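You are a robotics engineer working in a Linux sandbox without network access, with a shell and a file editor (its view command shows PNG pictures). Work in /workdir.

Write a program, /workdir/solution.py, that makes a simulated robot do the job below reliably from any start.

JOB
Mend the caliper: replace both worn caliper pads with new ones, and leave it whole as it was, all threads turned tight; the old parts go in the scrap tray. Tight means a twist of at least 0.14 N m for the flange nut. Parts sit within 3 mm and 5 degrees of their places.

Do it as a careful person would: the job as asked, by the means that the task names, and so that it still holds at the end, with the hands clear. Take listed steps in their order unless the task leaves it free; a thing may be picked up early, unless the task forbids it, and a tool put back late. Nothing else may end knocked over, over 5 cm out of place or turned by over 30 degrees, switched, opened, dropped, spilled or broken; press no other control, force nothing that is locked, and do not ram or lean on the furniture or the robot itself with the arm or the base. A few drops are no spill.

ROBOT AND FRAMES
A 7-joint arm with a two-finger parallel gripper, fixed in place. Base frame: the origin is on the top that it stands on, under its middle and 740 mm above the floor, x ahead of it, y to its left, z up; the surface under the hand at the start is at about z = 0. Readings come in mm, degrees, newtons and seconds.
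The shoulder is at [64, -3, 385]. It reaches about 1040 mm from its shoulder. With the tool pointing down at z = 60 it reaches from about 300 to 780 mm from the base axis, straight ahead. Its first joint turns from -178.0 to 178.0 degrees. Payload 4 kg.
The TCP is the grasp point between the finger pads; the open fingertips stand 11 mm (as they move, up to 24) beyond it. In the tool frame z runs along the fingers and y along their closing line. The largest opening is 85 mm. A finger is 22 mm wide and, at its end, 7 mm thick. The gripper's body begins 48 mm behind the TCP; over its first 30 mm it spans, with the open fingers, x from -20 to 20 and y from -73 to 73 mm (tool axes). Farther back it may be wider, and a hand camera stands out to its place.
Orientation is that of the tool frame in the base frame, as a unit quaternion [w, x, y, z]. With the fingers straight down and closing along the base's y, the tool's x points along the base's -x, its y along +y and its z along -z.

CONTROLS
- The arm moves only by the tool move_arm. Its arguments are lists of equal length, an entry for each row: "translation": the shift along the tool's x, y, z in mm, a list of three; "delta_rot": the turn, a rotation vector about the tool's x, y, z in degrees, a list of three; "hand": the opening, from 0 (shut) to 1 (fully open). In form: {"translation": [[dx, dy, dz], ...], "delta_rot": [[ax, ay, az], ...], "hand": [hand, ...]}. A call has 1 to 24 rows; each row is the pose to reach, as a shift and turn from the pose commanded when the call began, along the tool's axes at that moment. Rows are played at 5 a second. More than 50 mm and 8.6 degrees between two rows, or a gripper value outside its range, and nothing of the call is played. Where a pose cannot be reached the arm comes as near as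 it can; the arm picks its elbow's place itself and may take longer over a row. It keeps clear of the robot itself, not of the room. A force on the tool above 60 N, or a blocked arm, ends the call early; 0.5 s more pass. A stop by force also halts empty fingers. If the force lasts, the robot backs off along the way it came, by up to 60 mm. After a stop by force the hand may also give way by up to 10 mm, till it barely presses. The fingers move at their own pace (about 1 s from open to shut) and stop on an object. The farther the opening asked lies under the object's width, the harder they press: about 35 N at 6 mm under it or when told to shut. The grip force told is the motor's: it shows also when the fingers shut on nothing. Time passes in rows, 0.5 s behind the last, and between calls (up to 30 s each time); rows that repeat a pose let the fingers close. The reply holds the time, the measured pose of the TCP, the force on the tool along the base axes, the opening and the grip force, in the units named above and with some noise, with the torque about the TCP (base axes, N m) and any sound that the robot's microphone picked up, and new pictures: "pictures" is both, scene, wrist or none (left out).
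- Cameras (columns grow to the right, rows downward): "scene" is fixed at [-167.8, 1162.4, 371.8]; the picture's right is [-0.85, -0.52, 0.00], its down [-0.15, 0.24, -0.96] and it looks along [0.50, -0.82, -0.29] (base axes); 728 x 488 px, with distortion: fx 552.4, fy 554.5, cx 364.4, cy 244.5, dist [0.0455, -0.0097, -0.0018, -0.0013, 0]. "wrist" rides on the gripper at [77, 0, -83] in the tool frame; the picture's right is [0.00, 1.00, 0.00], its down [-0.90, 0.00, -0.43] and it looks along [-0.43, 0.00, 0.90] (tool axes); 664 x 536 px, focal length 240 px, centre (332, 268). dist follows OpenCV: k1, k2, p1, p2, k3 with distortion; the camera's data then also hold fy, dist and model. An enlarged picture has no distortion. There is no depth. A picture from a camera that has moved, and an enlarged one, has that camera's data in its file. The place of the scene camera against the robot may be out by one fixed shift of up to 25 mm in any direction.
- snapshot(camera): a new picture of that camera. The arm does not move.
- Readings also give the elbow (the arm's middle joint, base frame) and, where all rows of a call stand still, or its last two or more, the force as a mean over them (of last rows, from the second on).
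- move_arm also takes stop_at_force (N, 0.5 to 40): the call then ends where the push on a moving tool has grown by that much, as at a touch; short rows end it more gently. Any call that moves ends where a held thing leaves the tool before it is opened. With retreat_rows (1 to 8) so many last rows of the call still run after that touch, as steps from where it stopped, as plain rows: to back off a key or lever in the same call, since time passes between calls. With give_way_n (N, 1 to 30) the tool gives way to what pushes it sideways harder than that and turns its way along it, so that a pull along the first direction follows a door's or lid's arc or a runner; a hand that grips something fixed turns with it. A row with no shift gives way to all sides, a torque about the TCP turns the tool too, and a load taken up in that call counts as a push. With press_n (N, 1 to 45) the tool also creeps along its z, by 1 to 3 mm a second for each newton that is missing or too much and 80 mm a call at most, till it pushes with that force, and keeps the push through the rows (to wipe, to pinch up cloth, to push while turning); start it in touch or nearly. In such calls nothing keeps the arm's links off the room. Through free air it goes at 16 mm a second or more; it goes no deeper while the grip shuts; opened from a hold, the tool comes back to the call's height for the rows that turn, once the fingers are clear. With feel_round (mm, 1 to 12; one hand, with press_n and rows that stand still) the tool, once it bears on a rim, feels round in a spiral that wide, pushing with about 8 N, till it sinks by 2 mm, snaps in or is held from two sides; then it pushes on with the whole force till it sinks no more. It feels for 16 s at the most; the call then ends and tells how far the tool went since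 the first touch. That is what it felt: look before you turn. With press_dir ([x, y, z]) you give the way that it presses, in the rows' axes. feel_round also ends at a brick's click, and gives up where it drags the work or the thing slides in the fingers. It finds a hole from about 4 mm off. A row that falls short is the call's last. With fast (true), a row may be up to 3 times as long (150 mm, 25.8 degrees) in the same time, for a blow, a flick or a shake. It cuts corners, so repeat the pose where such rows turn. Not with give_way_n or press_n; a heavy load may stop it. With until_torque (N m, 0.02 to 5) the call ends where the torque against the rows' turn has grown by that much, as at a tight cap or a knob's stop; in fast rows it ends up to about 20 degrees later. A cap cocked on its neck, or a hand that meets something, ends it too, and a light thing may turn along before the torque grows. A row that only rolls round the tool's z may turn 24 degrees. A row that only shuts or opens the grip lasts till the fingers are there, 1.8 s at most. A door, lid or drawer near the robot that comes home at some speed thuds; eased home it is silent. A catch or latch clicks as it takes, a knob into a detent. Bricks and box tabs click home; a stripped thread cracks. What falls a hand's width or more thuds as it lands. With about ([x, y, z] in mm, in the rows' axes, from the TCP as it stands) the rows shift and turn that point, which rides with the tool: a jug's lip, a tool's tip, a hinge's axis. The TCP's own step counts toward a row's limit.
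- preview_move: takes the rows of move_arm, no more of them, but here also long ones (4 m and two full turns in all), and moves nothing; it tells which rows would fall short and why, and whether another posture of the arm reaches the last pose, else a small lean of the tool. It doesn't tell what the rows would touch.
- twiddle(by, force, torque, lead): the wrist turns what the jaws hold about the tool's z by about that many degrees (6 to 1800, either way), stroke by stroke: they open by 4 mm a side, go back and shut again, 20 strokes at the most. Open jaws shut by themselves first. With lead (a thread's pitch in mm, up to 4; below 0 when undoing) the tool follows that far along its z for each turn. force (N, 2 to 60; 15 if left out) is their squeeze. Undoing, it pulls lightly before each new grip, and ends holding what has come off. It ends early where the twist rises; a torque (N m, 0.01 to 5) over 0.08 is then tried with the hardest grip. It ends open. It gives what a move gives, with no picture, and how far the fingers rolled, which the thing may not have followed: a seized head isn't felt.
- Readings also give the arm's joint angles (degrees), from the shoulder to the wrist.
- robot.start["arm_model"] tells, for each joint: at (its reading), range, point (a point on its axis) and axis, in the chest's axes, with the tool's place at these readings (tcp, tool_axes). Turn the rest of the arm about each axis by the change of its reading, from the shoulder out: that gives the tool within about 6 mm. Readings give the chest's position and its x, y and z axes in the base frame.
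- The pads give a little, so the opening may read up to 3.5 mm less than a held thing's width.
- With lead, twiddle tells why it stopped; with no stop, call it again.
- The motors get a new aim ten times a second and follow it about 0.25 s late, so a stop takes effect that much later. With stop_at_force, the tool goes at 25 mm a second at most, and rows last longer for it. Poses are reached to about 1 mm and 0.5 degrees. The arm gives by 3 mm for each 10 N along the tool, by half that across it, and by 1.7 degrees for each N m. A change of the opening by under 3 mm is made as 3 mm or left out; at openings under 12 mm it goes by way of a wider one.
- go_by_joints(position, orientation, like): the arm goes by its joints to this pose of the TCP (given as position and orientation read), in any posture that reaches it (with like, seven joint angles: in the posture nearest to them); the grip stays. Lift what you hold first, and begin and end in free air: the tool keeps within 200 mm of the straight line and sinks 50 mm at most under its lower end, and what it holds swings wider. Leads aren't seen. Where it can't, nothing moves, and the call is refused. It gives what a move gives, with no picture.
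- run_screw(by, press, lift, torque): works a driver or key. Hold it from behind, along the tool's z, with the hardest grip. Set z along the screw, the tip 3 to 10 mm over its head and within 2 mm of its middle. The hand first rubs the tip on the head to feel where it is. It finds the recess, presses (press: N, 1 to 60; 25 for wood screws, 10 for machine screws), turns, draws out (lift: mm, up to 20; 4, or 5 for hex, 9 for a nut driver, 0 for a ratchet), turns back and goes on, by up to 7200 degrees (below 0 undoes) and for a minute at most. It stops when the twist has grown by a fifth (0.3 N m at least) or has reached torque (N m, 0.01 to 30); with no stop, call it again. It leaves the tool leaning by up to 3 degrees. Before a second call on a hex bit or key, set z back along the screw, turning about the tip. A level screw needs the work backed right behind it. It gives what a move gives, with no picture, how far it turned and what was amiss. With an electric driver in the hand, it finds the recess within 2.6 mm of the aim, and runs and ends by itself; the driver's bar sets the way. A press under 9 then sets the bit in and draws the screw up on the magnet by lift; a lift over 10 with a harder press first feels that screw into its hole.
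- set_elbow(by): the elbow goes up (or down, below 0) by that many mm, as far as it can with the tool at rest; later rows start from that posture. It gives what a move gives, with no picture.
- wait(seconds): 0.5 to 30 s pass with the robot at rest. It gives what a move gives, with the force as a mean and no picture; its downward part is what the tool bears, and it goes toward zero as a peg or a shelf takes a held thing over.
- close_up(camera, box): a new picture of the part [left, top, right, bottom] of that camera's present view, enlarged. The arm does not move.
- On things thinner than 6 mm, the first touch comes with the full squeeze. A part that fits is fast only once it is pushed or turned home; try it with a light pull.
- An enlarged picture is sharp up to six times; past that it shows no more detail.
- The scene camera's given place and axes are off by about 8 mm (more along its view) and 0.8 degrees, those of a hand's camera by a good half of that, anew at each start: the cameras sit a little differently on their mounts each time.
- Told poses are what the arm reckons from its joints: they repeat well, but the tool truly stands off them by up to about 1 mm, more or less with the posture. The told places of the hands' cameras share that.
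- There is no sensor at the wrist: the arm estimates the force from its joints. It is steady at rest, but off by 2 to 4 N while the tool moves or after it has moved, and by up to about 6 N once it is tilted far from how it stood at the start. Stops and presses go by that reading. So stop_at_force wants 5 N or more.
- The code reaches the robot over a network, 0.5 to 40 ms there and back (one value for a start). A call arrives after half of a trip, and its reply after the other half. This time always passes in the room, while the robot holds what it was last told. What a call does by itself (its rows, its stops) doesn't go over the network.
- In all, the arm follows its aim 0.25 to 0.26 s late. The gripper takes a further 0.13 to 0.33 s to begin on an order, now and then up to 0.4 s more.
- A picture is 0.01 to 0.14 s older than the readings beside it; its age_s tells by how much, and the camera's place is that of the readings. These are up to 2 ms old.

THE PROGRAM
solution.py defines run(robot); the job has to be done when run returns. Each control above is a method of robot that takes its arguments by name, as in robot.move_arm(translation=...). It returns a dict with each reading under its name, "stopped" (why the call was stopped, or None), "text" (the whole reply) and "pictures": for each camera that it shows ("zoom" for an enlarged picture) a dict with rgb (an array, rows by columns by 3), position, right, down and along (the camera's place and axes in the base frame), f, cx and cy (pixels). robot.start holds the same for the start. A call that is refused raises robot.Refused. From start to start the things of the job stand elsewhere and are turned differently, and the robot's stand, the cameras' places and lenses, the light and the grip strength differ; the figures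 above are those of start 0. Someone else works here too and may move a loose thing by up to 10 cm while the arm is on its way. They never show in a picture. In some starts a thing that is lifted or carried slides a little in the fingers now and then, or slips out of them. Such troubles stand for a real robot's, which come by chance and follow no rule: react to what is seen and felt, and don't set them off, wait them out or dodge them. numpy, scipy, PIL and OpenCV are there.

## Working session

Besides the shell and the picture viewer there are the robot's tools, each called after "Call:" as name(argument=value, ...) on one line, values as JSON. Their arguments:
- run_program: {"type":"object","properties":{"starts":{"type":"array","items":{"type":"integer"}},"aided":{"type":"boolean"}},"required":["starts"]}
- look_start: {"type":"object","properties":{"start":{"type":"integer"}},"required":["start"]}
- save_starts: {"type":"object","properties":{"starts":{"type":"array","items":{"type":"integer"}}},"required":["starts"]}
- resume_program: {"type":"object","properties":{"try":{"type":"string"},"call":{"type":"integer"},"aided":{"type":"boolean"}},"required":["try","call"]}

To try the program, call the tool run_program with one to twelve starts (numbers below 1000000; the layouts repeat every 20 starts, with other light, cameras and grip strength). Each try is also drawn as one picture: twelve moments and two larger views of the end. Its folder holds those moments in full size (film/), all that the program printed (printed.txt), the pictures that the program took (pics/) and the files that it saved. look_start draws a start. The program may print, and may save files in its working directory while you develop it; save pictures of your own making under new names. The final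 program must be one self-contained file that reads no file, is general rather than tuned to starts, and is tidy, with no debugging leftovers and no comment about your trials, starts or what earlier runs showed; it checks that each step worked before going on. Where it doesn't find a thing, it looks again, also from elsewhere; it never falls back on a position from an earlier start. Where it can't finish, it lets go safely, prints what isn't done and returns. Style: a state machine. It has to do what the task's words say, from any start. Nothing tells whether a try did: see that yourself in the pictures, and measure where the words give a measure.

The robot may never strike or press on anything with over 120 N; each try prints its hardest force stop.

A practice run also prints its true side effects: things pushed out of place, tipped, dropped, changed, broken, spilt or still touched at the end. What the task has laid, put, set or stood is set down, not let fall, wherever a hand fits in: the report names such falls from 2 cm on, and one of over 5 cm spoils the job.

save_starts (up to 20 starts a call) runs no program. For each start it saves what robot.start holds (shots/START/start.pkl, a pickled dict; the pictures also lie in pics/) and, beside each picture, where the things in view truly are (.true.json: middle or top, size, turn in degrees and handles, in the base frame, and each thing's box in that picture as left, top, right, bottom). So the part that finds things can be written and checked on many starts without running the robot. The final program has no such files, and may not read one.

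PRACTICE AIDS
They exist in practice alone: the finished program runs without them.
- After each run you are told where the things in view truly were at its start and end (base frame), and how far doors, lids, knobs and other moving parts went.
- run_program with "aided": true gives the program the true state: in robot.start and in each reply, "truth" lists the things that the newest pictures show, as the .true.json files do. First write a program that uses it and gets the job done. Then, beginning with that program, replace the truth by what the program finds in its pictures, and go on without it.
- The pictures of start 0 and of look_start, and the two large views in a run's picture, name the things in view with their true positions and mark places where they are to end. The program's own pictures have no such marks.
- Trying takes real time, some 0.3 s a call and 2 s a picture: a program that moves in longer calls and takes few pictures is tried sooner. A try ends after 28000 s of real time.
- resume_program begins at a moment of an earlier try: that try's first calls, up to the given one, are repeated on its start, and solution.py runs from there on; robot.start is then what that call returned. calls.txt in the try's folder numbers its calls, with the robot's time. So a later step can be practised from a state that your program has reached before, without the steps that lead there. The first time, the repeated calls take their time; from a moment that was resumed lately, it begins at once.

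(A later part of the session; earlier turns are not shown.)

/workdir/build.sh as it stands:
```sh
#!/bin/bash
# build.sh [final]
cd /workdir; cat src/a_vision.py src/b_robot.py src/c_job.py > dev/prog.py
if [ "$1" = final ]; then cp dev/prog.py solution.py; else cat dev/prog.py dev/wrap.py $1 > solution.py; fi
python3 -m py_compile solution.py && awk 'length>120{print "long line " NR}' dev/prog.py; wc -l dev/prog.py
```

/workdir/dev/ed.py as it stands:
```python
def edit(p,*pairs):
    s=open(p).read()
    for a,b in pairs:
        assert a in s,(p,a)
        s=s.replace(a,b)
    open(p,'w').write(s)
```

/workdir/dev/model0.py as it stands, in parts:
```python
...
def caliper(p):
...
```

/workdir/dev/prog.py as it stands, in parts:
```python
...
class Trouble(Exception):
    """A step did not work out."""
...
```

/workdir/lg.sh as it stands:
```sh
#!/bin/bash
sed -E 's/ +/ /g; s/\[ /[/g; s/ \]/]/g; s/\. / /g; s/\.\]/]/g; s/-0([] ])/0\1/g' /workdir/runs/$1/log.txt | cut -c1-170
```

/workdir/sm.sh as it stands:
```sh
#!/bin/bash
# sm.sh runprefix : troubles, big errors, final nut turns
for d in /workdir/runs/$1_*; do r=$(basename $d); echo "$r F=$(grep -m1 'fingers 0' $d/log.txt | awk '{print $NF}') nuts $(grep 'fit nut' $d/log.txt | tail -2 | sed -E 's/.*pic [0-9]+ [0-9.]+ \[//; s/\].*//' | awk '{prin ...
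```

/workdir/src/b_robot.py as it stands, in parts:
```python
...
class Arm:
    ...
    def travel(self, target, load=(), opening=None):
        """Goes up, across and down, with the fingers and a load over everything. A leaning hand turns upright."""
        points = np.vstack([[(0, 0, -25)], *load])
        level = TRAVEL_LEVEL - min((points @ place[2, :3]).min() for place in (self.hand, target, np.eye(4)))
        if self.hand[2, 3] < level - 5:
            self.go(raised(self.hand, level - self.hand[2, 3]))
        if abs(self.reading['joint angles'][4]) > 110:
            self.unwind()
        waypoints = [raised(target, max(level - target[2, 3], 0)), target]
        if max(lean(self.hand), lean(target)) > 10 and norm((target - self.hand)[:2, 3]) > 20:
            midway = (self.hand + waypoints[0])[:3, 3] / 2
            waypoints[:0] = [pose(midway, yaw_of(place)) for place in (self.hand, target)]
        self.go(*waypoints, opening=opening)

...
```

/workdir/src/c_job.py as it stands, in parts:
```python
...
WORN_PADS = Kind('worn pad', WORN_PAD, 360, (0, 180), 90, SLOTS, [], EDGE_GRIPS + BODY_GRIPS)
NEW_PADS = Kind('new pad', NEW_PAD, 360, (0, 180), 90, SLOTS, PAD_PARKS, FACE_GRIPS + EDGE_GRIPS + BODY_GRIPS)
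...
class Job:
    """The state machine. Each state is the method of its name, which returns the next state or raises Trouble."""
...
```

Call:
run_program(starts=[61,73,64,67,77,66], aided=true)

```text
start 61: the program ran to its end; ended at 915 s after 493 calls; force stops 0; side effects: none; picture: runs/032_start61/film.png
truly, at the start (base frame, mm): pad retainer middle [275.0, 430.0, 92.0], turned -90.0 degrees; new caliper pad middle [236.0, 200.0, 45.0], turned -90.0 degrees; new caliper pad middle [311.0, 200.0, 45.0], turned -90.0 degrees; flange nut middle [275.0, 500.0, 104.0], turned -90.0 degrees; flange nut middle [275.0, 360.0, 104.0], turned -90.0 degrees; worn caliper pad middle [256.0, 430.0, 73.0], turned -90.0 degrees; worn caliper pad middle [294.0, 430.0, 73.0], turned 90.0 degrees; scrap top [275.0, 680.0, 16.0], turned -90.0 degrees; brake caliper middle [275.0, 430.0, 63.0], turned -90.0 degrees; caliper leaflet middle [568.0, 364.0, 133.0], turned -90.0 degrees; caliper board middle [305.0, 430.0, 13.0], turned -90.0 degrees; scrap tray middle [275.0, 680.0, 27.0], turned -90.0 degrees
truly, at the end (base frame, mm): pad retainer middle [275.0, 430.0, 92.0], turned -90.0 degrees; new caliper pad middle [289.0, 429.0, 73.0], turned 90.0 degrees; new caliper pad middle [260.0, 430.0, 73.0], turned -90.0 degrees; flange nut middle [275.0, 500.0, 104.0], turned 7.0 degrees; flange nut middle [275.0, 360.0, 104.0], turned 8.0 degrees; worn caliper pad middle [275.0, 721.0, 20.0], turned 179.0 degrees; worn caliper pad middle [275.0, 649.0, 20.0], turned 0.0 degrees; scrap top [275.0, 680.0, 16.0], turned -90.0 degrees; brake caliper middle [275.0, 430.0, 63.0], turned -90.0 degrees; caliper board middle [305.0, 430.0, 13.0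], turned -90.0 degrees; caliper leaflet middle [568.0, 364.0, 133.0], turned -90.0 degrees; scrap tray middle [275.0, 680.0, 27.0], turned -90.0 degrees
PARK: INJECTED drop of pad retainer from 20
SCRAP: INJECTED drop of worn pad from 15
SCRAP: INJECTED drop of worn pad from 21
INSTALL: INJECTED drop of new pad from 10
INSTALL: INJECTED drop of flange nut from 26
clock 915.1

start 73: the program ran to its end; ended at 1087 s after 539 calls; force stops 0; side effects: none; picture: runs/032_start73/film.png
truly, at the start (base frame, mm): pad retainer middle [225.0, 430.0, 92.0], turned -90.0 degrees; new caliper pad middle [185.0, 200.0, 45.0], turned -90.0 degrees; new caliper pad middle [260.0, 200.0, 45.0], turned -90.0 degrees; flange nut middle [225.0, 500.0, 104.0], turned -90.0 degrees; flange nut middle [225.0, 360.0, 104.0], turned -90.0 degrees; worn caliper pad middle [206.0, 430.0, 73.0], turned -90.0 degrees; worn caliper pad middle [244.0, 430.0, 73.0], turned 90.0 degrees; scrap top [225.0, 680.0, 16.0], turned -90.0 degrees; caliper leaflet middle [520.0, 430.0, 133.0], turned -89.0 degrees; brake caliper middle [225.0, 430.0, 63.0], turned -90.0 degrees; caliper board middle [255.0, 430.0, 13.0], turned -90.0 degrees
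truly, at the end (base frame, mm): pad retainer middle [225.0, 431.0, 92.0], turned -90.0 degrees; new caliper pad middle [240.0, 430.0, 73.0], turned 90.0 degrees; new caliper pad middle [211.0, 430.0, 73.0], turned -90.0 degrees; flange nut middle [225.0, 500.0, 104.0], turned -50.0 degrees; flange nut middle [225.0, 360.0, 104.0], turned 11.0 degrees; worn caliper pad middle [226.0, 719.0, 20.0], turned -180.0 degrees; worn caliper pad middle [225.0, 647.0, 20.0], turned 0.0 degrees; scrap top [225.0, 680.0, 16.0], turned -90.0 degrees; brake caliper middle [225.0, 430.0, 63.0], turned -90.0 degrees; caliper board middle [255.0, 430.0, 13.0], turned -90.0 degrees; caliper leaflet middle [520.0, 430.0, 133.0], turned -89.0 degrees; scrap tray middle [225.0, 680.0, 27.0], turned -90.0 degrees
PARK: INJECTED drop of flange nut from 29
PARK: INJECTED drop of pad retainer from 13
SCRAP: INJECTED drop of worn pad from 23
SCRAP: INJECTED drop of worn pad from 25
INSTALL: INJECTED drop of new pad from 22
INSTALL: INJECTED drop of new pad from 20
INSTALL: INJECTED drop of flange nut from 10
clock 1086.8

start 64: the program ran to its end; ended at 942 s after 480 calls; force stops 0; side effects: none; picture: runs/032_start64/film.png
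truly, at the start (base frame, mm): pad retainer middle [225.0, 530.0, 92.0], turned -90.0 degrees; new caliper pad middle [185.0, 300.0, 45.0], turned -90.0 degrees; new caliper pad middle [260.0, 300.0, 45.0], turned -90.0 degrees; flange nut middle [225.0, 600.0, 104.0], turned -90.0 degrees; flange nut middle [225.0, 460.0, 104.0], turned -90.0 degrees; worn caliper pad middle [206.0, 530.0, 73.0], turned -90.0 degrees; worn caliper pad middle [244.0, 530.0, 73.0], turned 90.0 degrees; scrap top [225.0, 780.0, 16.0], turned -90.0 degrees; caliper leaflet middle [529.0, 534.0, 133.0], turned -89.0 degrees; brake caliper middle [225.0, 530.0, 63.0], turned -90.0 degrees; caliper board middle [255.0, 530.0, 13.0], turned -90.0 degrees
truly, at the end (base frame, mm): pad retainer middle [225.0, 531.0, 92.0], turned -90.0 degrees; new caliper pad middle [210.0, 531.0, 73.0], turned -90.0 degrees; new caliper pad middle [239.0, 531.0, 73.0], turned 90.0 degrees; flange nut middle [224.0, 600.0, 104.0], turned -55.0 degrees; flange nut middle [224.0, 460.0, 104.0], turned 5.0 degrees; worn caliper pad middle [224.0, 822.0, 20.0], turned -180.0 degrees; worn caliper pad middle [224.0, 749.0, 20.0], turned 0.0 degrees; scrap top [225.0, 780.0, 16.0], turned -90.0 degrees; brake caliper middle [224.0, 530.0, 63.0], turned -90.0 degrees; caliper board middle [255.0, 530.0, 13.0], turned -90.0 degrees; caliper leaflet middle [529.0, 534.0, 133.0], turned -89.0 degrees; scrap tray middle [225.0, 780.0, 27.0], turned -90.0 degrees
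PARK: INJECTED drop of flange nut from 20
SCRAP: the arm fell short of a pose
RECOVER: the arm fell short of a pose
RECOVER: the arm fell short of a pose
INSTALL: INJECTED drop of pad retainer from 24
INSTALL: INJECTED drop of flange nut from 25
clock 942.3

start 67: the program ran to its end; ended at 995 s after 521 calls; force stops 0; side effects: none; picture: runs/032_start67/film.png
truly, at the start (base frame, mm): pad retainer middle [275.0, 480.0, 92.0], turned -90.0 degrees; new caliper pad middle [235.0, 250.0, 45.0], turned -90.0 degrees; new caliper pad middle [310.0, 250.0, 45.0], turned -90.0 degrees; flange nut middle [275.0, 550.0, 104.0], turned -90.0 degrees; flange nut middle [275.0, 410.0, 104.0], turned -90.0 degrees; worn caliper pad middle [256.0, 480.0, 73.0], turned -90.0 degrees; worn caliper pad middle [294.0, 480.0, 73.0], turned 90.0 degrees; scrap top [275.0, 730.0, 16.0], turned -90.0 degrees; caliper leaflet middle [570.0, 447.0, 133.0], turned -88.0 degrees; brake caliper middle [275.0, 480.0, 63.0], turned -90.0 degrees; caliper board middle [305.0, 480.0, 13.0], turned -90.0 degrees; blue shorts middle [295.0, -24.0, 33.0], its own corners (two of the hem, then the upper outer ends) [[287.0, -76.0, 1.0], [404.0, -71.0, 1.0], [418.0, 37.0, 3.0], [269.0, 64.0, 3.0]], the middle of its top edge [374.0, -7.0, 1.0], 18% lying open
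truly, at the end (base frame, mm): pad retainer middle [275.0, 481.0, 92.0], turned -90.0 degrees; new caliper pad middle [260.0, 481.0, 73.0], turned -90.0 degrees; new caliper pad middle [290.0, 481.0, 73.0], turned 90.0 degrees; flange nut middle [275.0, 550.0, 104.0], turned 4.0 degrees; flange nut middle [275.0, 410.0, 104.0], turned -58.0 degrees; worn caliper pad middle [276.0, 771.0, 20.0], turned -180.0 degrees; worn caliper pad middle [275.0, 698.0, 20.0], turned -1.0 degrees; scrap top [275.0, 730.0, 16.0], turned -90.0 degrees; brake caliper middle [275.0, 480.0, 63.0], turned -90.0 degrees; caliper board middle [305.0, 480.0, 13.0], turned -90.0 degrees; caliper leaflet middle [570.0, 447.0, 133.0], turned -88.0 degrees; scrap tray middle [275.0, 730.0, 27.0], turned -90.0 degrees
PARK: INJECTED drop of flange nut from 30
INSTALL: INJECTED drop of new pad from 16
INSTALL: INJECTED drop of new pad from 13
INSTALL: INJECTED drop of pad retainer from 19
INSTALL: INJECTED drop of flange nut from 10
INSTALL: INJECTED drop of flange nut from 28
clock 995.1

start 77: the program ran to its end; ended at 1081 s after 519 calls; force stops 0; side effects: none; picture: runs/032_start77/film.png
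truly, at the start (base frame, mm): pad retainer middle [225.0, 430.0, 92.0], turned -90.0 degrees; new caliper pad middle [185.0, 200.0, 45.0], turned -90.0 degrees; new caliper pad middle [260.0, 200.0, 45.0], turned -90.0 degrees; flange nut middle [225.0, 500.0, 104.0], turned -90.0 degrees; flange nut middle [225.0, 360.0, 104.0], turned -90.0 degrees; worn caliper pad middle [206.0, 430.0, 73.0], turned -90.0 degrees; worn caliper pad middle [244.0, 430.0, 73.0], turned 90.0 degrees; scrap top [225.0, 680.0, 16.0], turned -90.0 degrees; brake caliper middle [225.0, 430.0, 63.0], turned -90.0 degrees; caliper board middle [255.0, 430.0, 13.0], turned -90.0 degrees; caliper leaflet middle [522.0, 410.0, 133.0], turned -93.0 degrees; scrap tray middle [225.0, 680.0, 27.0], turned -90.0 degrees
truly, at the end (base frame, mm): pad retainer middle [225.0, 431.0, 92.0], turned -90.0 degrees; new caliper pad middle [239.0, 431.0, 73.0], turned 90.0 degrees; new caliper pad middle [210.0, 431.0, 73.0], turned -90.0 degrees; flange nut middle [225.0, 500.0, 104.0], turned 11.0 degrees; flange nut middle [225.0, 360.0, 104.0], turned 11.0 degrees; worn caliper pad middle [225.0, 722.0, 20.0], turned 180.0 degrees; worn caliper pad middle [226.0, 648.0, 20.0], turned 0.0 degrees; scrap top [225.0, 680.0, 16.0], turned -90.0 degrees; brake caliper middle [225.0, 430.0, 63.0], turned -90.0 degrees; caliper board middle [255.0, 430.0, 13.0], turned -90.0 degrees; caliper leaflet middle [522.0, 410.0, 133.0], turned -93.0 degrees; scrap tray middle [225.0, 680.0, 27.0], turned -90.0 degrees
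PARK: INJECTED drop of flange nut from 19
SCRAP: INJECTED drop of worn pad from 8
SCRAP: INJECTED drop of worn pad from 15
INSTALL: INJECTED drop of flange nut from 11
INSTALL: INJECTED drop of flange nut from 29
clock 1080.8

start 66: the program ran to its end; ended at 1159 s after 577 calls; force stops 0; side effects: none; picture: runs/032_start66/film.png
truly, at the start (base frame, mm): pad retainer middle [225.0, 480.0, 92.0], turned -90.0 degrees; new caliper pad middle [186.0, 250.0, 45.0], turned -90.0 degrees; new caliper pad middle [261.0, 250.0, 45.0], turned -90.0 degrees; flange nut middle [225.0, 550.0, 104.0], turned -90.0 degrees; flange nut middle [225.0, 410.0, 104.0], turned -90.0 degrees; worn caliper pad middle [206.0, 480.0, 73.0], turned -90.0 degrees; worn caliper pad middle [244.0, 480.0, 73.0], turned 90.0 degrees; scrap top [225.0, 730.0, 16.0], turned -90.0 degrees; brake caliper middle [225.0, 480.0, 63.0], turned -90.0 degrees; caliper board middle [255.0, 480.0, 13.0], turned -90.0 degrees; scrap tray middle [225.0, 730.0, 27.0], turned -90.0 degrees
truly, at the end (base frame, mm): pad retainer middle [226.0, 480.0, 92.0], turned -90.0 degrees; new caliper pad middle [210.0, 480.0, 73.0], turned -90.0 degrees; new caliper pad middle [240.0, 480.0, 73.0], turned 90.0 degrees; flange nut middle [225.0, 550.0, 104.0], turned 8.0 degrees; flange nut middle [225.0, 410.0, 104.0], turned 7.0 degrees; worn caliper pad middle [226.0, 771.0, 20.0], turned 180.0 degrees; worn caliper pad middle [225.0, 697.0, 20.0], turned 0.0 degrees; scrap top [225.0, 730.0, 16.0], turned -90.0 degrees; brake caliper middle [225.0, 480.0, 63.0], turned -90.0 degrees; caliper board middle [255.0, 480.0, 13.0], turned -90.0 degrees; caliper leaflet middle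 [518.0, 496.0, 133.0], turned -87.0 degrees; scrap tray middle [225.0, 730.0, 27.0], turned -90.0 degrees
PARK: INJECTED drop of flange nut from 12
PARK: INJECTED drop of pad retainer from 14
INSTALL: INJECTED drop of new pad from 14
INSTALL: INJECTED drop of new pad from 17
INSTALL: stopped in row 4: the held thing left the tool; the commanded pose is now the measured one
INSTALL: INJECTED drop of flange nut from 27
INSTALL: INJECTED drop of flange nut from 21
INSTALL: stopped in row 5: the held thing left the tool; the commanded pose is now the measured one
clock 1158.6
```

```bash
cd /workdir; ./sm.sh 032 | grep -v INJECTED; grep -B6 -A12 -m1 'go failed' runs/032_start64/log.txt | sed -E 's/ +/ /g' | cut -c1-330; ./lg.sh 032_start66 | grep -B5 -A14 'go failed' | cut -c1-150
```

```text
032_start61 F=34.7 nuts z87.3 past22 z89.2 past24  minscore 0.46 worn
498 fit new pic 58 0.43 [17.7 -0.4 25.7 179.9 -0.1 0] err [-1.5 0.2 -2.4] tilt 0 <<<<
913 fit nut pic 106 0.71 [-0.3 69.8 89.2 156.3 0 0] err [0 -0.5 2.5] tilt 0 <<<<
032_start64 F=39.6 nuts z87.3 past26 z89.2 past24  minscore 0.46 worn
432 !! SCRAP: the arm fell short of a pose
436 !! RECOVER: the arm fell short of a pose
438 !! RECOVER: the arm fell short of a pose
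032_start66 F=27.1 nuts z87.4 past24 z88.6 past22  minscore 0.41 nut
555 !! INSTALL: stopped in row 4: the held thing left the tool; the commanded pose is now the measured one
925 !! INSTALL: stopped in row 5: the held thing left the tool; the commanded pose is now the measured one
032_start67 F=42.8 nuts z87.3 past27 z88.8 past26  minscore 0.43 tray
032_start73 F=22.0 nuts z87.4 past19 z88.7 past19  minscore 0.46 nut
032_start77 F=20.6 nuts z87.3 past19 z88.5 past19  minscore 0.42 nut
406 fingers 0 28.1 40.1
418 fit worn pic 43 0.62 in hand [-42.4 -0.1 -59.3 -0.1 41.6 -0.1] err [ 0.4 -0.8 -1.5] tilt 68
423 lower short -4.8 lateral [0.4 1.9] hand [ 0.6 258.4 37.8 -89.6 28.2 0.1] F [1.3, 1.2, 0.4] q [ 79 74 9 51 -30 30 34]
426 fingers 41.0 41.1 0.1
428 fit worn pic 44 0.65 [ 0.2 324.4 9.5 -29.3 90. 60.7] err [ 0.2 -1. -0.5] tilt 90
428 == SCRAP
432 go failed: at [232. 728.4 195.7 -89.6 4.5 0.1] aim [array([233.5, 718.7, 202.8, -89.3, 0. , 0. ]), array([233.5, 718.7, 202.8, -81.9, 0. , 0. ]), array([242.6, 651.2, 240. , -81.9, 0. , 0. ]), array([242.6, 651.2, 240. , -81.9, 0. , 0. ])] [76.6, 79.2, 19.8, 2.8, -20.6, 93.9, 14.6] clock: 431.8 position: [232.0, 728.4, 195.7
432 !! SCRAP: the arm fell short of a pose
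432 == RECOVER
434 fingers 53.1 53.2 0.1
436 go failed: at [230.3 726.4 223.2 -89.6 4.8 0.3] aim [array([231.9, 728.3, 250. , -89.6, 4.5, 0.1])] [76.7, 77.5, 25.2, 1.4, -26.0, 96.5, 14.2] clock: 435.7 position: [230.3, 726.4, 223.2] orientation: [-0.028, 0.704, 0.709, 0.031] wrist_force: [0.5, -0.5, -0.8] ft_torque: [0.15, 0.25, -0.11] finger_gap: 53.2 gripper_force: 0
436 !! RECOVER: the arm fell short of a pose
436 == RECOVER
437 fingers 65.2 65.3 0.0
438 go failed: at [230.2 724.4 240.6 -89.6 5.1 0.4] aim [array([230.7, 726.3, 250. , -89.6, 4.8, 0.3])] [76.8, 75.9, 27.4, 2.1, -28.1, 97.2, 14.4] clock: 438.2 position: [230.2, 724.4, 240.6] orientation: [-0.029, 0.704, 0.709, 0.034] wrist_force: [0.4, -0.3, -1.1] ft_torque: [0.0, 0.09, 0.03] finger_gap: 65.3 gripper_force: 0.0
438 !! RECOVER: the arm fell short of a pose
438 == RECOVER
440 fingers 77.3 77.2 0.0
441 fit worn pic 45 0.49 [ 20.9 -0.3 28. 179.8 0.2 0.1] err [-0.2 -0.6 -0.5] tilt 0
543 fit new pic 59 0.72 [30.4 -230.6 0 -0.2 0 0] err [-0.3 0.2 -0.1] tilt 0
543 == INSTALL
546 fit new pic 60 0.72 [30.5 -230.3 0 -0.2 0 0] err [-0.2 0.5 -0.1] tilt 0
551 lower short 0.3 lateral [-0.2 0] hand [30.3 -230.3 73.2 89.9 -0.2 -0.2] F [0.2, -0.4, 0.2] q [78 45 36 133 -73 26 -70]
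552 fingers 0 4.8 25.6
555 go failed: at [254.6 250 213.4 89.7 -0.2 0.2] aim [array([255.3, 249.5, 213 , 89.8, 0.1, 0.2])] [97.3, 29.0, 62.3, 127.8, -38.1, 44.6, -99.4] cloc
555 !! INSTALL: stopped in row 4: the held thing left the tool; the commanded pose is now the measured one
555 == RECOVER
557 fingers 20 20.1 0.1
559 fit new pic 61 0.04 [33.3 -227.3 0.2 0.1 0.2 0.2] err [-37.3 1.4 22.1] tilt 115 <<<<
565 fit new pic 62 0.05 [32.9 -228.1 0.2 0 0.2 0.2] err [-37.7 0.6 22.1] tilt 115 <<<<
565 fit new pic 64 0.09 [48.4 -232 0 176.6 0 0] err [-33.3 -2.9 21.9] tilt 115 <<<<
565 fit new pic 65 0.09 [48.4 -232.1 0 176.5 0 0] err [-33.3 -2.9 21.9] tilt 115 <<<<
565 fit new pic 66 0.09 [79.9 -227.5 0 0 0 0] err [9.2 1.3 21.9] tilt 115 <<<<
565 fit new pic 67 0.00 [20.4 0 28 180 0 0] err [29.8 -0.2 -0.1] tilt 0 <<<<
565 fit new pic 68 0.71 [48.3 -228.1 31.6 -178 65 -177.7] err [-0.3 0.3 1.6] tilt 115
565 == INSTALL
565 == PARK
572 fit new pic 69 0.49 [48.3 -229 28.8 -179.3 65.7 -179.4] err [-0.1 -0.2 -0.9] tilt 115
578 lower short -0.1 lateral [0.1 -0.7] hand [76.2 -200.6 36.8 -89.8 -0.1 -24.5] F [-0.2, 0.2, -0.6] q [36 56 -1 103 -20 44 70]
--
914 fit nut pic 97 0.77 [113 -149.6 0 179.6 0 0] err [-0.2 0.2 -0.7] tilt 0
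914 == INSTALL
917 fit nut pic 98 0.77 [112.9 -149.5 0 180 0 0] err [-0.2 0.2 -0.7] tilt 0
922 lower short -0.5 lateral [0.6 0.1] hand [113.5 -149.5 26.4 -119.9 0.1 0.2] F [-1.0, 0.6, 0.8] q [64 53 22 110 -44 25 50]
924 fingers 0 16.8 26.6
925 go failed: at [338.5 330.5 52.6 -120.4 0.1 0.2] aim [array([338.4, 330.3, 52.4, -120.4, 0.1, 0.2])] [65.9, 51.7, 23.7, 110.4, -43.5, 26.9, 49.1] c
925 !! INSTALL: stopped in row 5: the held thing left the tool; the commanded pose is now the measured one
925 == RECOVER
927 fingers 20 20.1 0.0
929 fit nut pic 99 0.77 [113.6 -149.7 0 179.7 0 0] err [0.5 0.1 -0.7] tilt 0
929 == INSTALL
931 fit nut pic 100 0.77 [113.3 -149.5 0 179.9 0 0] err [0.1 0.2 -0.7] tilt 0
937 lower short 0.0 lateral [0 -0.4] hand [113.2 -150 26.9 -120 -0.3 0] F [1.1, 0.7, 0.3] q [64 53 22 110 -43 26 49]
938 fingers 0 16.8 26.7
943 fit nut pic 101 0.41 in hand [0.8 0 -27.8 -60 -0.7 1.1] err [-0.6 -0.7 -1.1] tilt 0
943 caliper [-0.2 -0.3 0 0]
948 lower short -1.0 lateral [-0.5 -0.4] hand [-0.6 69.5 122.8 -120.4 1.2 0] F [0.3, 0.0, 1.6] q [92 55 35 80 -35 55 11]
950 fingers 30.0 30.3 0.0
952 caliper [0.1 -0.1 0 -0.1]
952 fit nut pic 103 0.70 [0.2 70 96 -120.3 0 0] err [0.1 -0.2 0.4] tilt 0
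```

```bash
cd /workdir/dev; python3 - <<'EOF'
from ed import edit
edit('../src/b_robot.py',
("""            midway = (self.hand + waypoints[0])[:3, 3] / 2
""","""            midway = (self.hand + waypoints[0])[:3, 3] / 2
            midway[:2] *= np.clip(norm(midway[:2]), 380, 600) / norm(midway[:2])
"""))
EOF
cd ..; ./build.sh
```

```text
1328 dev/prog.py
```

Call:
run_program(starts=[68,70,72,93,97,65,63,76], aided=true)

```text
start 68: the program ran to its end; ended at 844 s after 421 calls; force stops 0; side effects: none; picture: runs/033_start68/film.png
truly, at the start (base frame, mm): pad retainer middle [275.0, 530.0, 92.0], turned -90.0 degrees; new caliper pad middle [235.0, 300.0, 45.0], turned -90.0 degrees; new caliper pad middle [310.0, 300.0, 45.0], turned -90.0 degrees; flange nut middle [275.0, 600.0, 104.0], turned -90.0 degrees; flange nut middle [275.0, 460.0, 104.0], turned -90.0 degrees; worn caliper pad middle [256.0, 530.0, 73.0], turned -90.0 degrees; worn caliper pad middle [294.0, 530.0, 73.0], turned 90.0 degrees; scrap top [275.0, 780.0, 16.0], turned -90.0 degrees; blue shorts middle [295.0, 26.0, 33.0], its own corners (two of the hem, then the upper outer ends) [[287.0, -26.0, 1.0], [404.0, -21.0, 1.0], [418.0, 87.0, 3.0], [269.0, 114.0, 3.0]], the middle of its top edge [374.0, 43.0, 1.0], 18% lying open; caliper leaflet middle [579.0, 530.0, 133.0], turned -90.0 degrees
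truly, at the end (base frame, mm): pad retainer middle [274.0, 530.0, 92.0], turned -90.0 degrees; new caliper pad middle [260.0, 530.0, 73.0], turned -90.0 degrees; new caliper pad middle [289.0, 530.0, 73.0], turned 90.0 degrees; flange nut middle [274.0, 600.0, 104.0], turned 10.0 degrees; flange nut middle [274.0, 460.0, 104.0], turned 9.0 degrees; worn caliper pad middle [275.0, 823.0, 20.0], turned 180.0 degrees; worn caliper pad middle [274.0, 749.0, 20.0], turned 0.0 degrees; scrap top [275.0, 780.0, 16.0], turned -90.0 degrees; brake caliper middle [274.0, 530.0, 63.0], turned -90.0 degrees; caliper board middle [305.0, 530.0, 13.0], turned -90.0 degrees; caliper leaflet middle [579.0, 530.0, 133.0], turned -90.0 degrees; scrap tray middle [275.0, 780.0, 27.0], turned -90.0 degrees
clock 843.8

start 70: the program ran to its end; ended at 845 s after 418 calls; force stops 0; side effects: none; picture: runs/033_start70/film.png
truly, at the start (base frame, mm): pad retainer middle [225.0, 530.0, 92.0], turned -90.0 degrees; new caliper pad middle [185.0, 300.0, 45.0], turned -90.0 degrees; new caliper pad middle [260.0, 300.0, 45.0], turned -90.0 degrees; flange nut middle [225.0, 600.0, 104.0], turned -90.0 degrees; flange nut middle [225.0, 460.0, 104.0], turned -90.0 degrees; worn caliper pad middle [206.0, 530.0, 73.0], turned -90.0 degrees; worn caliper pad middle [244.0, 530.0, 73.0], turned 90.0 degrees; scrap top [225.0, 780.0, 16.0], turned -90.0 degrees; caliper leaflet middle [521.0, 531.0, 133.0], turned -92.0 degrees
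truly, at the end (base frame, mm): pad retainer middle [225.0, 531.0, 92.0], turned -90.0 degrees; new caliper pad middle [210.0, 530.0, 73.0], turned -90.0 degrees; new caliper pad middle [240.0, 530.0, 73.0], turned 90.0 degrees; flange nut middle [225.0, 600.0, 104.0], turned 5.0 degrees; flange nut middle [225.0, 460.0, 104.0], turned 5.0 degrees; worn caliper pad middle [225.0, 823.0, 20.0], turned 180.0 degrees; worn caliper pad middle [225.0, 749.0, 20.0], turned -1.0 degrees; scrap top [225.0, 780.0, 16.0], turned -90.0 degrees; brake caliper middle [225.0, 530.0, 63.0], turned -90.0 degrees; caliper board middle [255.0, 530.0, 13.0], turned -90.0 degrees; caliper leaflet middle [521.0, 531.0, 133.0], turned -92.0 degrees; scrap tray middle [225.0, 780.0, 27.0], turned -90.0 degrees
clock 844.9

start 72: the program ran to its end; ended at 948 s after 434 calls; force stops 0; side effects: none; picture: runs/033_start72/film.png
truly, at the start (base frame, mm): pad retainer middle [225.0, 530.0, 92.0], turned -90.0 degrees; new caliper pad middle [185.0, 300.0, 45.0], turned -90.0 degrees; new caliper pad middle [260.0, 300.0, 45.0], turned -90.0 degrees; flange nut middle [225.0, 600.0, 104.0], turned -90.0 degrees; flange nut middle [225.0, 460.0, 104.0], turned -90.0 degrees; worn caliper pad middle [206.0, 530.0, 73.0], turned -90.0 degrees; worn caliper pad middle [244.0, 530.0, 73.0], turned 90.0 degrees; scrap top [225.0, 780.0, 16.0], turned -90.0 degrees; brake caliper middle [225.0, 530.0, 63.0], turned -90.0 degrees; caliper board middle [255.0, 530.0, 13.0], turned -90.0 degrees; blue shorts middle [245.0, 26.0, 33.0], its own corners (two of the hem, then the upper outer ends) [[237.0, -26.0, 1.0], [354.0, -21.0, 1.0], [368.0, 87.0, 3.0], [219.0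, 114.0, 3.0]], the middle of its top edge [324.0, 43.0, 1.0], 18% lying open; caliper leaflet middle [517.0, 546.0, 133.0], turned -89.0 degrees
truly, at the end (base frame, mm): pad retainer middle [225.0, 531.0, 92.0], turned -90.0 degrees; new caliper pad middle [239.0, 531.0, 73.0], turned 90.0 degrees; new caliper pad middle [210.0, 531.0, 73.0], turned -90.0 degrees; flange nut middle [225.0, 600.0, 104.0], turned 8.0 degrees; flange nut middle [224.0, 460.0, 104.0], turned 8.0 degrees; worn caliper pad middle [225.0, 820.0, 20.0], turned 179.0 degrees; worn caliper pad middle [225.0, 748.0, 20.0], turned 0.0 degrees; scrap top [225.0, 780.0, 16.0], turned -90.0 degrees; brake caliper middle [225.0, 530.0, 63.0], turned -90.0 degrees; caliper board middle [255.0, 530.0, 13.0], turned -90.0 degrees; caliper leaflet middle [517.0, 546.0, 133.0], turned -89.0 degrees; scrap tray middle [225.0, 780.0, 27.0], turned -90.0 degrees
clock 948.0

start 93: the program ran to its end; ended at 814 s after 420 calls; force stops 0; side effects: none; picture: runs/033_start93/film.png
truly, at the start (base frame, mm): pad retainer middle [225.0, 430.0, 92.0], turned -90.0 degrees; new caliper pad middle [185.0, 200.0, 45.0], turned -90.0 degrees; new caliper pad middle [260.0, 200.0, 45.0], turned -90.0 degrees; flange nut middle [225.0, 500.0, 104.0], turned -90.0 degrees; flange nut middle [225.0, 360.0, 104.0], turned -90.0 degrees; worn caliper pad middle [206.0, 430.0, 73.0], turned -90.0 degrees; worn caliper pad middle [244.0, 430.0, 73.0], turned 90.0 degrees; scrap top [225.0, 680.0, 16.0], turned -90.0 degrees; caliper leaflet middle [520.0, 430.0, 133.0], turned -89.0 degrees; brake caliper middle [225.0, 430.0, 63.0], turned -90.0 degrees; caliper board middle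 [255.0, 430.0, 13.0], turned -90.0 degrees
truly, at the end (base frame, mm): pad retainer middle [225.0, 431.0, 92.0], turned -90.0 degrees; new caliper pad middle [239.0, 430.0, 73.0], turned 90.0 degrees; new caliper pad middle [210.0, 431.0, 73.0], turned -90.0 degrees; flange nut middle [225.0, 500.0, 104.0], turned 9.0 degrees; flange nut middle [225.0, 360.0, 104.0], turned 7.0 degrees; worn caliper pad middle [225.0, 721.0, 20.0], turned 179.0 degrees; worn caliper pad middle [225.0, 648.0, 20.0], turned 0.0 degrees; scrap top [225.0, 680.0, 16.0], turned -90.0 degrees; brake caliper middle [225.0, 430.0, 63.0], turned -90.0 degrees; caliper board middle [255.0, 430.0, 13.0], turned -90.0 degrees; caliper leaflet middle [520.0, 430.0, 133.0], turned -89.0 degrees; scrap tray middle [225.0, 680.0, 27.0], turned -90.0 degrees
clock 814.2

start 97: the program ran to its end; ended at 836 s after 435 calls; force stops 0; side effects: none; picture: runs/033_start97/film.png
truly, at the start (base frame, mm): pad retainer middle [225.0, 430.0, 92.0], turned -90.0 degrees; new caliper pad middle [185.0, 200.0, 45.0], turned -90.0 degrees; new caliper pad middle [260.0, 200.0, 45.0], turned -90.0 degrees; flange nut middle [225.0, 500.0, 104.0], turned -90.0 degrees; flange nut middle [225.0, 360.0, 104.0], turned -90.0 degrees; worn caliper pad middle [206.0, 430.0, 73.0], turned -90.0 degrees; worn caliper pad middle [244.0, 430.0, 73.0], turned 90.0 degrees; scrap top [225.0, 680.0, 16.0], turned -90.0 degrees; brake caliper middle [225.0, 430.0, 63.0], turned -90.0 degrees
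truly, at the end (base frame, mm): pad retainer middle [225.0, 431.0, 92.0], turned -90.0 degrees; new caliper pad middle [240.0, 431.0, 73.0], turned 90.0 degrees; new caliper pad middle [210.0, 431.0, 73.0], turned -90.0 degrees; flange nut middle [225.0, 501.0, 104.0], turned 8.0 degrees; flange nut middle [225.0, 361.0, 104.0], turned 67.0 degrees; worn caliper pad middle [224.0, 725.0, 20.0], turned -180.0 degrees; worn caliper pad middle [226.0, 649.0, 20.0], turned 0.0 degrees; scrap top [225.0, 680.0, 16.0], turned -90.0 degrees; brake caliper middle [225.0, 431.0, 63.0], turned -90.0 degrees; caliper board middle [255.0, 430.0, 13.0], turned -90.0 degrees; caliper leaflet middle [522.0, 410.0, 133.0], turned -93.0 degrees; scrap tray middle [225.0, 680.0, 27.0], turned -90.0 degrees
INSTALL: the fingers missed the flange nut
clock 835.9

start 65: the program ran to its end; ended at 934 s after 434 calls; force stops 0; side effects: none; picture: runs/033_start65/film.png
truly, at the start (base frame, mm): pad retainer middle [275.0, 430.0, 92.0], turned -90.0 degrees; new caliper pad middle [235.0, 200.0, 45.0], turned -90.0 degrees; new caliper pad middle [310.0, 200.0, 45.0], turned -90.0 degrees; flange nut middle [275.0, 500.0, 104.0], turned -90.0 degrees; flange nut middle [275.0, 360.0, 104.0], turned -90.0 degrees; worn caliper pad middle [256.0, 430.0, 73.0], turned -90.0 degrees; worn caliper pad middle [294.0, 430.0, 73.0], turned 90.0 degrees; scrap top [275.0, 680.0, 16.0], turned -90.0 degrees; caliper leaflet middle [566.0, 361.0, 133.0], turned -92.0 degrees; brake caliper middle [275.0, 430.0, 63.0], turned -90.0 degrees; caliper board middle [305.0, 430.0, 13.0], turned -90.0 degrees
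truly, at the end (base frame, mm): pad retainer middle [275.0, 430.0, 92.0], turned -90.0 degrees; new caliper pad middle [260.0, 431.0, 73.0], turned -90.0 degrees; new caliper pad middle [290.0, 430.0, 73.0], turned 90.0 degrees; flange nut middle [275.0, 500.0, 104.0], turned 6.0 degrees; flange nut middle [275.0, 360.0, 104.0], turned 5.0 degrees; worn caliper pad middle [275.0, 721.0, 20.0], turned -180.0 degrees; worn caliper pad middle [275.0, 648.0, 20.0], turned 0.0 degrees; scrap top [275.0, 680.0, 16.0], turned -90.0 degrees; brake caliper middle [275.0, 430.0, 63.0], turned -90.0 degrees; caliper board middle [305.0, 430.0, 13.0], turned -90.0 degrees; caliper leaflet middle [566.0, 361.0, 133.0], turned -92.0 degrees; scrap tray middle [275.0, 680.0, 27.0], turned -90.0 degrees
clock 933.6

start 63: the program ran to its end; ended at 825 s after 420 calls; force stops 0; side effects: none; picture: runs/033_start63/film.png
truly, at the start (base frame, mm): pad retainer middle [225.0, 480.0, 92.0], turned -90.0 degrees; new caliper pad middle [185.0, 250.0, 45.0], turned -90.0 degrees; new caliper pad middle [260.0, 250.0, 45.0], turned -90.0 degrees; flange nut middle [225.0, 550.0, 104.0], turned -90.0 degrees; flange nut middle [225.0, 410.0, 104.0], turned -90.0 degrees; worn caliper pad middle [206.0, 480.0, 73.0], turned -90.0 degrees; worn caliper pad middle [244.0, 480.0, 73.0], turned 90.0 degrees; scrap top [225.0, 730.0, 16.0], turned -90.0 degrees; caliper leaflet middle [520.0, 526.0, 133.0], turned -93.0 degrees; brake caliper middle [225.0, 480.0, 63.0], turned -90.0 degrees; caliper board middle [255.0, 480.0, 13.0], turned -90.0 degrees
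truly, at the end (base frame, mm): pad retainer middle [224.0, 480.0, 92.0], turned -91.0 degrees; new caliper pad middle [209.0, 480.0, 73.0], turned -90.0 degrees; new caliper pad middle [239.0, 481.0, 73.0], turned 90.0 degrees; flange nut middle [225.0, 550.0, 104.0], turned 4.0 degrees; flange nut middle [224.0, 410.0, 104.0], turned 3.0 degrees; worn caliper pad middle [225.0, 772.0, 20.0], turned -180.0 degrees; worn caliper pad middle [224.0, 699.0, 20.0], turned 0.0 degrees; scrap top [225.0, 730.0, 16.0], turned -90.0 degrees; brake caliper middle [224.0, 480.0, 63.0], turned -90.0 degrees; caliper board middle [255.0, 480.0, 13.0], turned -90.0 degrees; caliper leaflet middle [520.0, 526.0, 133.0], turned -93.0 degrees; scrap tray middle [225.0, 730.0, 27.0], turned -90.0 degrees
clock 825.3

start 76: the program ran to its end; ended at 841 s after 421 calls; force stops 0; side effects: none; picture: runs/033_start76/film.png
truly, at the start (base frame, mm): pad retainer middle [275.0, 480.0, 92.0], turned -90.0 degrees; new caliper pad middle [235.0, 250.0, 45.0], turned -90.0 degrees; new caliper pad middle [310.0, 250.0, 45.0], turned -90.0 degrees; flange nut middle [275.0, 550.0, 104.0], turned -90.0 degrees; flange nut middle [275.0, 410.0, 104.0], turned -90.0 degrees; worn caliper pad middle [256.0, 480.0, 73.0], turned -90.0 degrees; worn caliper pad middle [294.0, 480.0, 73.0], turned 90.0 degrees; scrap top [275.0, 730.0, 16.0], turned -90.0 degrees; caliper leaflet middle [557.0, 467.0, 133.0], turned -90.0 degrees; brake caliper middle [275.0, 480.0, 63.0], turned -90.0 degrees; caliper board middle [305.0, 480.0, 13.0], turned -90.0 degrees; blue shorts middle [295.0, -24.0, 33.0], its own corners (two of the hem, then the upper outer ends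) [[287.0, -76.0, 1.0], [404.0, -71.0, 1.0], [418.0, 37.0, 3.0], [269.0, 64.0, 3.0]], the middle of its top edge [374.0, -7.0, 1.0], 18% lying open
truly, at the end (base frame, mm): pad retainer middle [275.0, 481.0, 92.0], turned -90.0 degrees; new caliper pad middle [261.0, 480.0, 73.0], turned -90.0 degrees; new caliper pad middle [290.0, 481.0, 73.0], turned 90.0 degrees; flange nut middle [275.0, 550.0, 104.0], turned 8.0 degrees; flange nut middle [275.0, 410.0, 104.0], turned 6.0 degrees; worn caliper pad middle [275.0, 772.0, 20.0], turned 179.0 degrees; worn caliper pad middle [275.0, 699.0, 20.0], turned 0.0 degrees; scrap top [275.0, 730.0, 16.0], turned -90.0 degrees; brake caliper middle [275.0, 480.0, 63.0], turned -90.0 degrees; caliper board middle [305.0, 480.0, 13.0], turned -90.0 degrees; caliper leaflet middle [557.0, 467.0, 133.0], turned -90.0 degrees; scrap tray middle [275.0, 730.0, 27.0], turned -90.0 degrees
clock 841.3
```

```bash
cd /workdir; ./sm.sh 033; grep -h -E 'lower' runs/033_*/log.txt | sed -E 's/.*q \[//; s/\]//' | awk '{for(i=1;i<=7;i++){if(NR==1||$i<lo[i])lo[i]=$i; if(NR==1||$i>hi[i])hi[i]=$i}} END{for(i=1;i<=7;i++) print i,lo[i],hi[i]}'
```

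```text
033_start63 F=42.8 nuts z87.2 past28 z89.1 past28  minscore 0.34 nut
033_start65 F=28.4 nuts z87.3 past25 z89.3 past23  minscore 0.43 nut
931 fit nut pic 93 0.72 [0.5 69.9 89.3 -143.2 0 0] err [0.5 0.2 2.6] tilt 0 <<<<
033_start68 F=30.8 nuts z87.4 past22 z89.2 past22  minscore 0.43 worn
842 fit nut pic 93 0.68 [-0.6 69.9 89.2 -81.9 0 0] err [-0.1 0.4 2.8] tilt 0 <<<<
033_start70 F=36.3 nuts z87.4 past25 z89.7 past24  minscore 0.48 new
842 fit nut pic 93 0.69 [0.2 70 89.7 36.5 0 0] err [0 0 2.6] tilt 0 <<<<
033_start72 F=24.5 nuts z87.4 past22 z89.8 past23  minscore 0.44 worn
946 fit nut pic 93 0.69 [0.3 71 89.8 97.1 0 0] err [1.1 0.4 3.2] tilt 0 <<<<
033_start76 F=33.2 nuts z87.4 past24 z89.4 past22  minscore 0.45 worn
033_start93 F=33.9 nuts z87.4 past23 z89.5 past21  minscore 0.39 nut
812 fit nut pic 93 0.68 [-0.3 70.4 89.5 159.4 0 0] err [0 1 2.8] tilt 0 <<<<
033_start97 F=31.7 nuts z87.4 past23 z89.2 past23  minscore 0.48 new
496 !! INSTALL: the fingers missed the flange nut
834 fit nut pic 98 0.71 [0.6 70.5 89.2 -23.2 0 0] err [0.4 -0.4 2.5] tilt 0 <<<<
1 32 123
2 36 77
3 -58 70
4 45 142
5 -80 67
6 -2 80
7 -130 173
```

```bash
cd /workdir; cat > dev/x4.py <<'EOF'
_turn=Job.turn_nut; _n=[0]
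def _jam(self,way,strokes):
    r=_turn(self,way,strokes)
    if way==1 and strokes and not _n[0]: _n[0]=1; return 0
    return r
Job.turn_nut=_jam
_mh=Job.measure_held
def _held(self):
    _mh(self)
    if self.caliper[1,3]>500 and self.part.kind is (WORN_PADS if self.caliper[0,3]>250 else NEW_PADS): self.troubles+=6; raise Trouble('INJECTED')
Job.measure_held=_held
EOF
./build.sh dev/x4.py
```

```text
1328 dev/prog.py
```

Call:
run_program(starts=[79,88,84], aided=true)

```text
start 79: the program ran to its end; ended at 1046 s after 490 calls; force stops 0; side effects: none; picture: runs/034_start79/film.png
truly, at the start (base frame, mm): pad retainer middle [275.0, 480.0, 92.0], turned -90.0 degrees; new caliper pad middle [236.0, 250.0, 45.0], turned -90.0 degrees; new caliper pad middle [311.0, 250.0, 45.0], turned -90.0 degrees; flange nut middle [275.0, 550.0, 104.0], turned -90.0 degrees; flange nut middle [275.0, 410.0, 104.0], turned -90.0 degrees; worn caliper pad middle [256.0, 480.0, 73.0], turned -90.0 degrees; worn caliper pad middle [294.0, 480.0, 73.0], turned 90.0 degrees; scrap top [275.0, 730.0, 16.0], turned -90.0 degrees; brake caliper middle [275.0, 480.0, 63.0], turned -90.0 degrees; caliper leaflet middle [580.0, 480.0, 133.0], turned -90.0 degrees; caliper board middle [305.0, 480.0, 13.0], turned -90.0 degrees; blue shorts middle [295.0, -24.0, 33.0], its own corners (two of the hem, then the upper outer ends) [[287.0, -76.0, 1.0], [404.0, -71.0, 1.0], [418.0, 37.0, 3.0], [269.0, 64.0, 3.0]], the middle of its top edge [374.0, -8.0, 1.0], 18% lying open
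truly, at the end (base frame, mm): pad retainer middle [275.0, 481.0, 92.0], turned -90.0 degrees; new caliper pad middle [290.0, 480.0, 73.0], turned 90.0 degrees; new caliper pad middle [260.0, 481.0, 73.0], turned -90.0 degrees; flange nut middle [275.0, 550.0, 104.0], turned 8.0 degrees; flange nut middle [275.0, 410.0, 104.0], turned 126.0 degrees; worn caliper pad middle [276.0, 769.0, 20.0], turned 180.0 degrees; worn caliper pad middle [275.0, 698.0, 20.0], turned 0.0 degrees; scrap top [275.0, 730.0, 16.0], turned -90.0 degrees; brake caliper middle [275.0, 480.0, 63.0], turned -90.0 degrees; caliper board middle [305.0, 480.0, 13.0], turned -90.0 degrees; caliper leaflet middle [580.0, 480.0, 133.0], turned -90.0 degrees; scrap tray middle [275.0, 730.0, 27.0], turned -90.0 degrees
RUN_DOWN_NUT: the flange nut does not go down its thread
clock 1045.5

start 88: the program ran to its end; ended at 392 s after 157 calls; force stops 0; side effects: none; picture: runs/034_start88/film.png
truly, at the start (base frame, mm): pad retainer middle [275.0, 530.0, 92.0], turned -90.0 degrees; new caliper pad middle [235.0, 300.0, 45.0], turned -90.0 degrees; new caliper pad middle [310.0, 300.0, 45.0], turned -90.0 degrees; flange nut middle [275.0, 600.0, 104.0], turned -90.0 degrees; flange nut middle [275.0, 460.0, 104.0], turned -90.0 degrees; worn caliper pad middle [256.0, 530.0, 73.0], turned -90.0 degrees; worn caliper pad middle [294.0, 530.0, 73.0], turned 90.0 degrees; scrap top [275.0, 780.0, 16.0], turned -90.0 degrees; brake caliper middle [275.0, 530.0, 63.0], turned -90.0 degrees; caliper leaflet middle [579.0, 530.0, 133.0], turned -90.0 degrees; caliper board middle [305.0, 530.0, 13.0], turned -90.0 degrees; blue shorts middle [295.0, 26.0, 33.0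], its own corners (two of the hem, then the upper outer ends) [[287.0, -26.0, 1.0], [404.0, -21.0, 1.0], [418.0, 87.0, 3.0], [269.0, 114.0, 3.0]], the middle of its top edge [374.0, 43.0, 1.0], 18% lying open
truly, at the end (base frame, mm): pad retainer middle [395.0, 552.0, 19.0], turned -90.0 degrees; new caliper pad middle [235.0, 300.0, 45.0], turned -90.0 degrees; new caliper pad middle [310.0, 300.0, 45.0], turned -90.0 degrees; flange nut middle [387.0, 381.0, 18.0], turned 30.0 degrees; flange nut middle [387.0, 430.0, 18.0], turned 30.0 degrees; worn caliper pad middle [390.0, 362.0, 23.0], turned 180.0 degrees; worn caliper pad middle [294.0, 530.0, 73.0], turned 90.0 degrees; scrap top [275.0, 780.0, 16.0], turned -90.0 degrees; brake caliper middle [275.0, 530.0, 63.0], turned -90.0 degrees; caliper board middle [305.0, 530.0, 13.0], turned -90.0 degrees; caliper leaflet middle [579.0, 530.0, 133.0], turned -90.0 degrees; blue shorts middle [295.0, 26.0, 33.0], its own corners (two of the hem, then the upper outer ends) [[287.0, -26.0, 1.0], [404.0, -21.0, 1.0], [418.0, 87.0, 3.0], [269.0, 114.0, 3.0]], the middle of its top edge [374.0, 43.0, 1.0], 18% lying open
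SCRAP: INJECTED
SCRAP: INJECTED
Not done: scrap (worn pad), scrap (worn pad), install (new pad), install (new pad), install (pad retainer), install (flange nut), install (flange nut)
clock 391.9

start 84: the program ran to its end; ended at 449 s after 197 calls; force stops 0; side effects: none; picture: runs/034_start84/film.png
truly, at the start (base frame, mm): pad retainer middle [225.0, 530.0, 92.0], turned -90.0 degrees; new caliper pad middle [185.0, 300.0, 45.0], turned -90.0 degrees; new caliper pad middle [260.0, 300.0, 45.0], turned -90.0 degrees; flange nut middle [225.0, 600.0, 104.0], turned -90.0 degrees; flange nut middle [225.0, 460.0, 104.0], turned -90.0 degrees; worn caliper pad middle [206.0, 530.0, 73.0], turned -90.0 degrees; worn caliper pad middle [244.0, 530.0, 73.0], turned 90.0 degrees; scrap top [225.0, 780.0, 16.0], turned -90.0 degrees; caliper leaflet middle [529.0, 534.0, 133.0], turned -89.0 degrees
truly, at the end (base frame, mm): pad retainer middle [345.0, 552.0, 19.0], turned -90.0 degrees; new caliper pad middle [349.0, 332.0, 51.0], turned -90.0 degrees; new caliper pad middle [260.0, 300.0, 45.0], turned -90.0 degrees; flange nut middle [338.0, 382.0, 18.0], turned 30.0 degrees; flange nut middle [337.0, 431.0, 18.0], turned 30.0 degrees; worn caliper pad middle [225.0, 819.0, 20.0], turned 180.0 degrees; worn caliper pad middle [226.0, 748.0, 20.0], turned 0.0 degrees; scrap top [225.0, 780.0, 16.0], turned -90.0 degrees; brake caliper middle [225.0, 530.0, 63.0], turned -90.0 degrees; caliper board middle [255.0, 530.0, 13.0], turned -90.0 degrees; caliper leaflet middle [529.0, 534.0, 133.0], turned -89.0 degrees; blue shorts middle [245.0, 26.0, 33.0], its own corners (two of the hem, then the upper outer ends) [[237.0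, -26.0, 1.0], [354.0, -21.0, 1.0], [368.0, 87.0, 3.0], [219.0, 114.0, 3.0]], the middle of its top edge [324.0, 43.0, 1.0], 18% lying open
INSTALL: INJECTED
INSTALL: INJECTED
Not done: install (new pad), install (new pad), install (pad retainer), install (flange nut), install (flange nut)
clock 448.7
```

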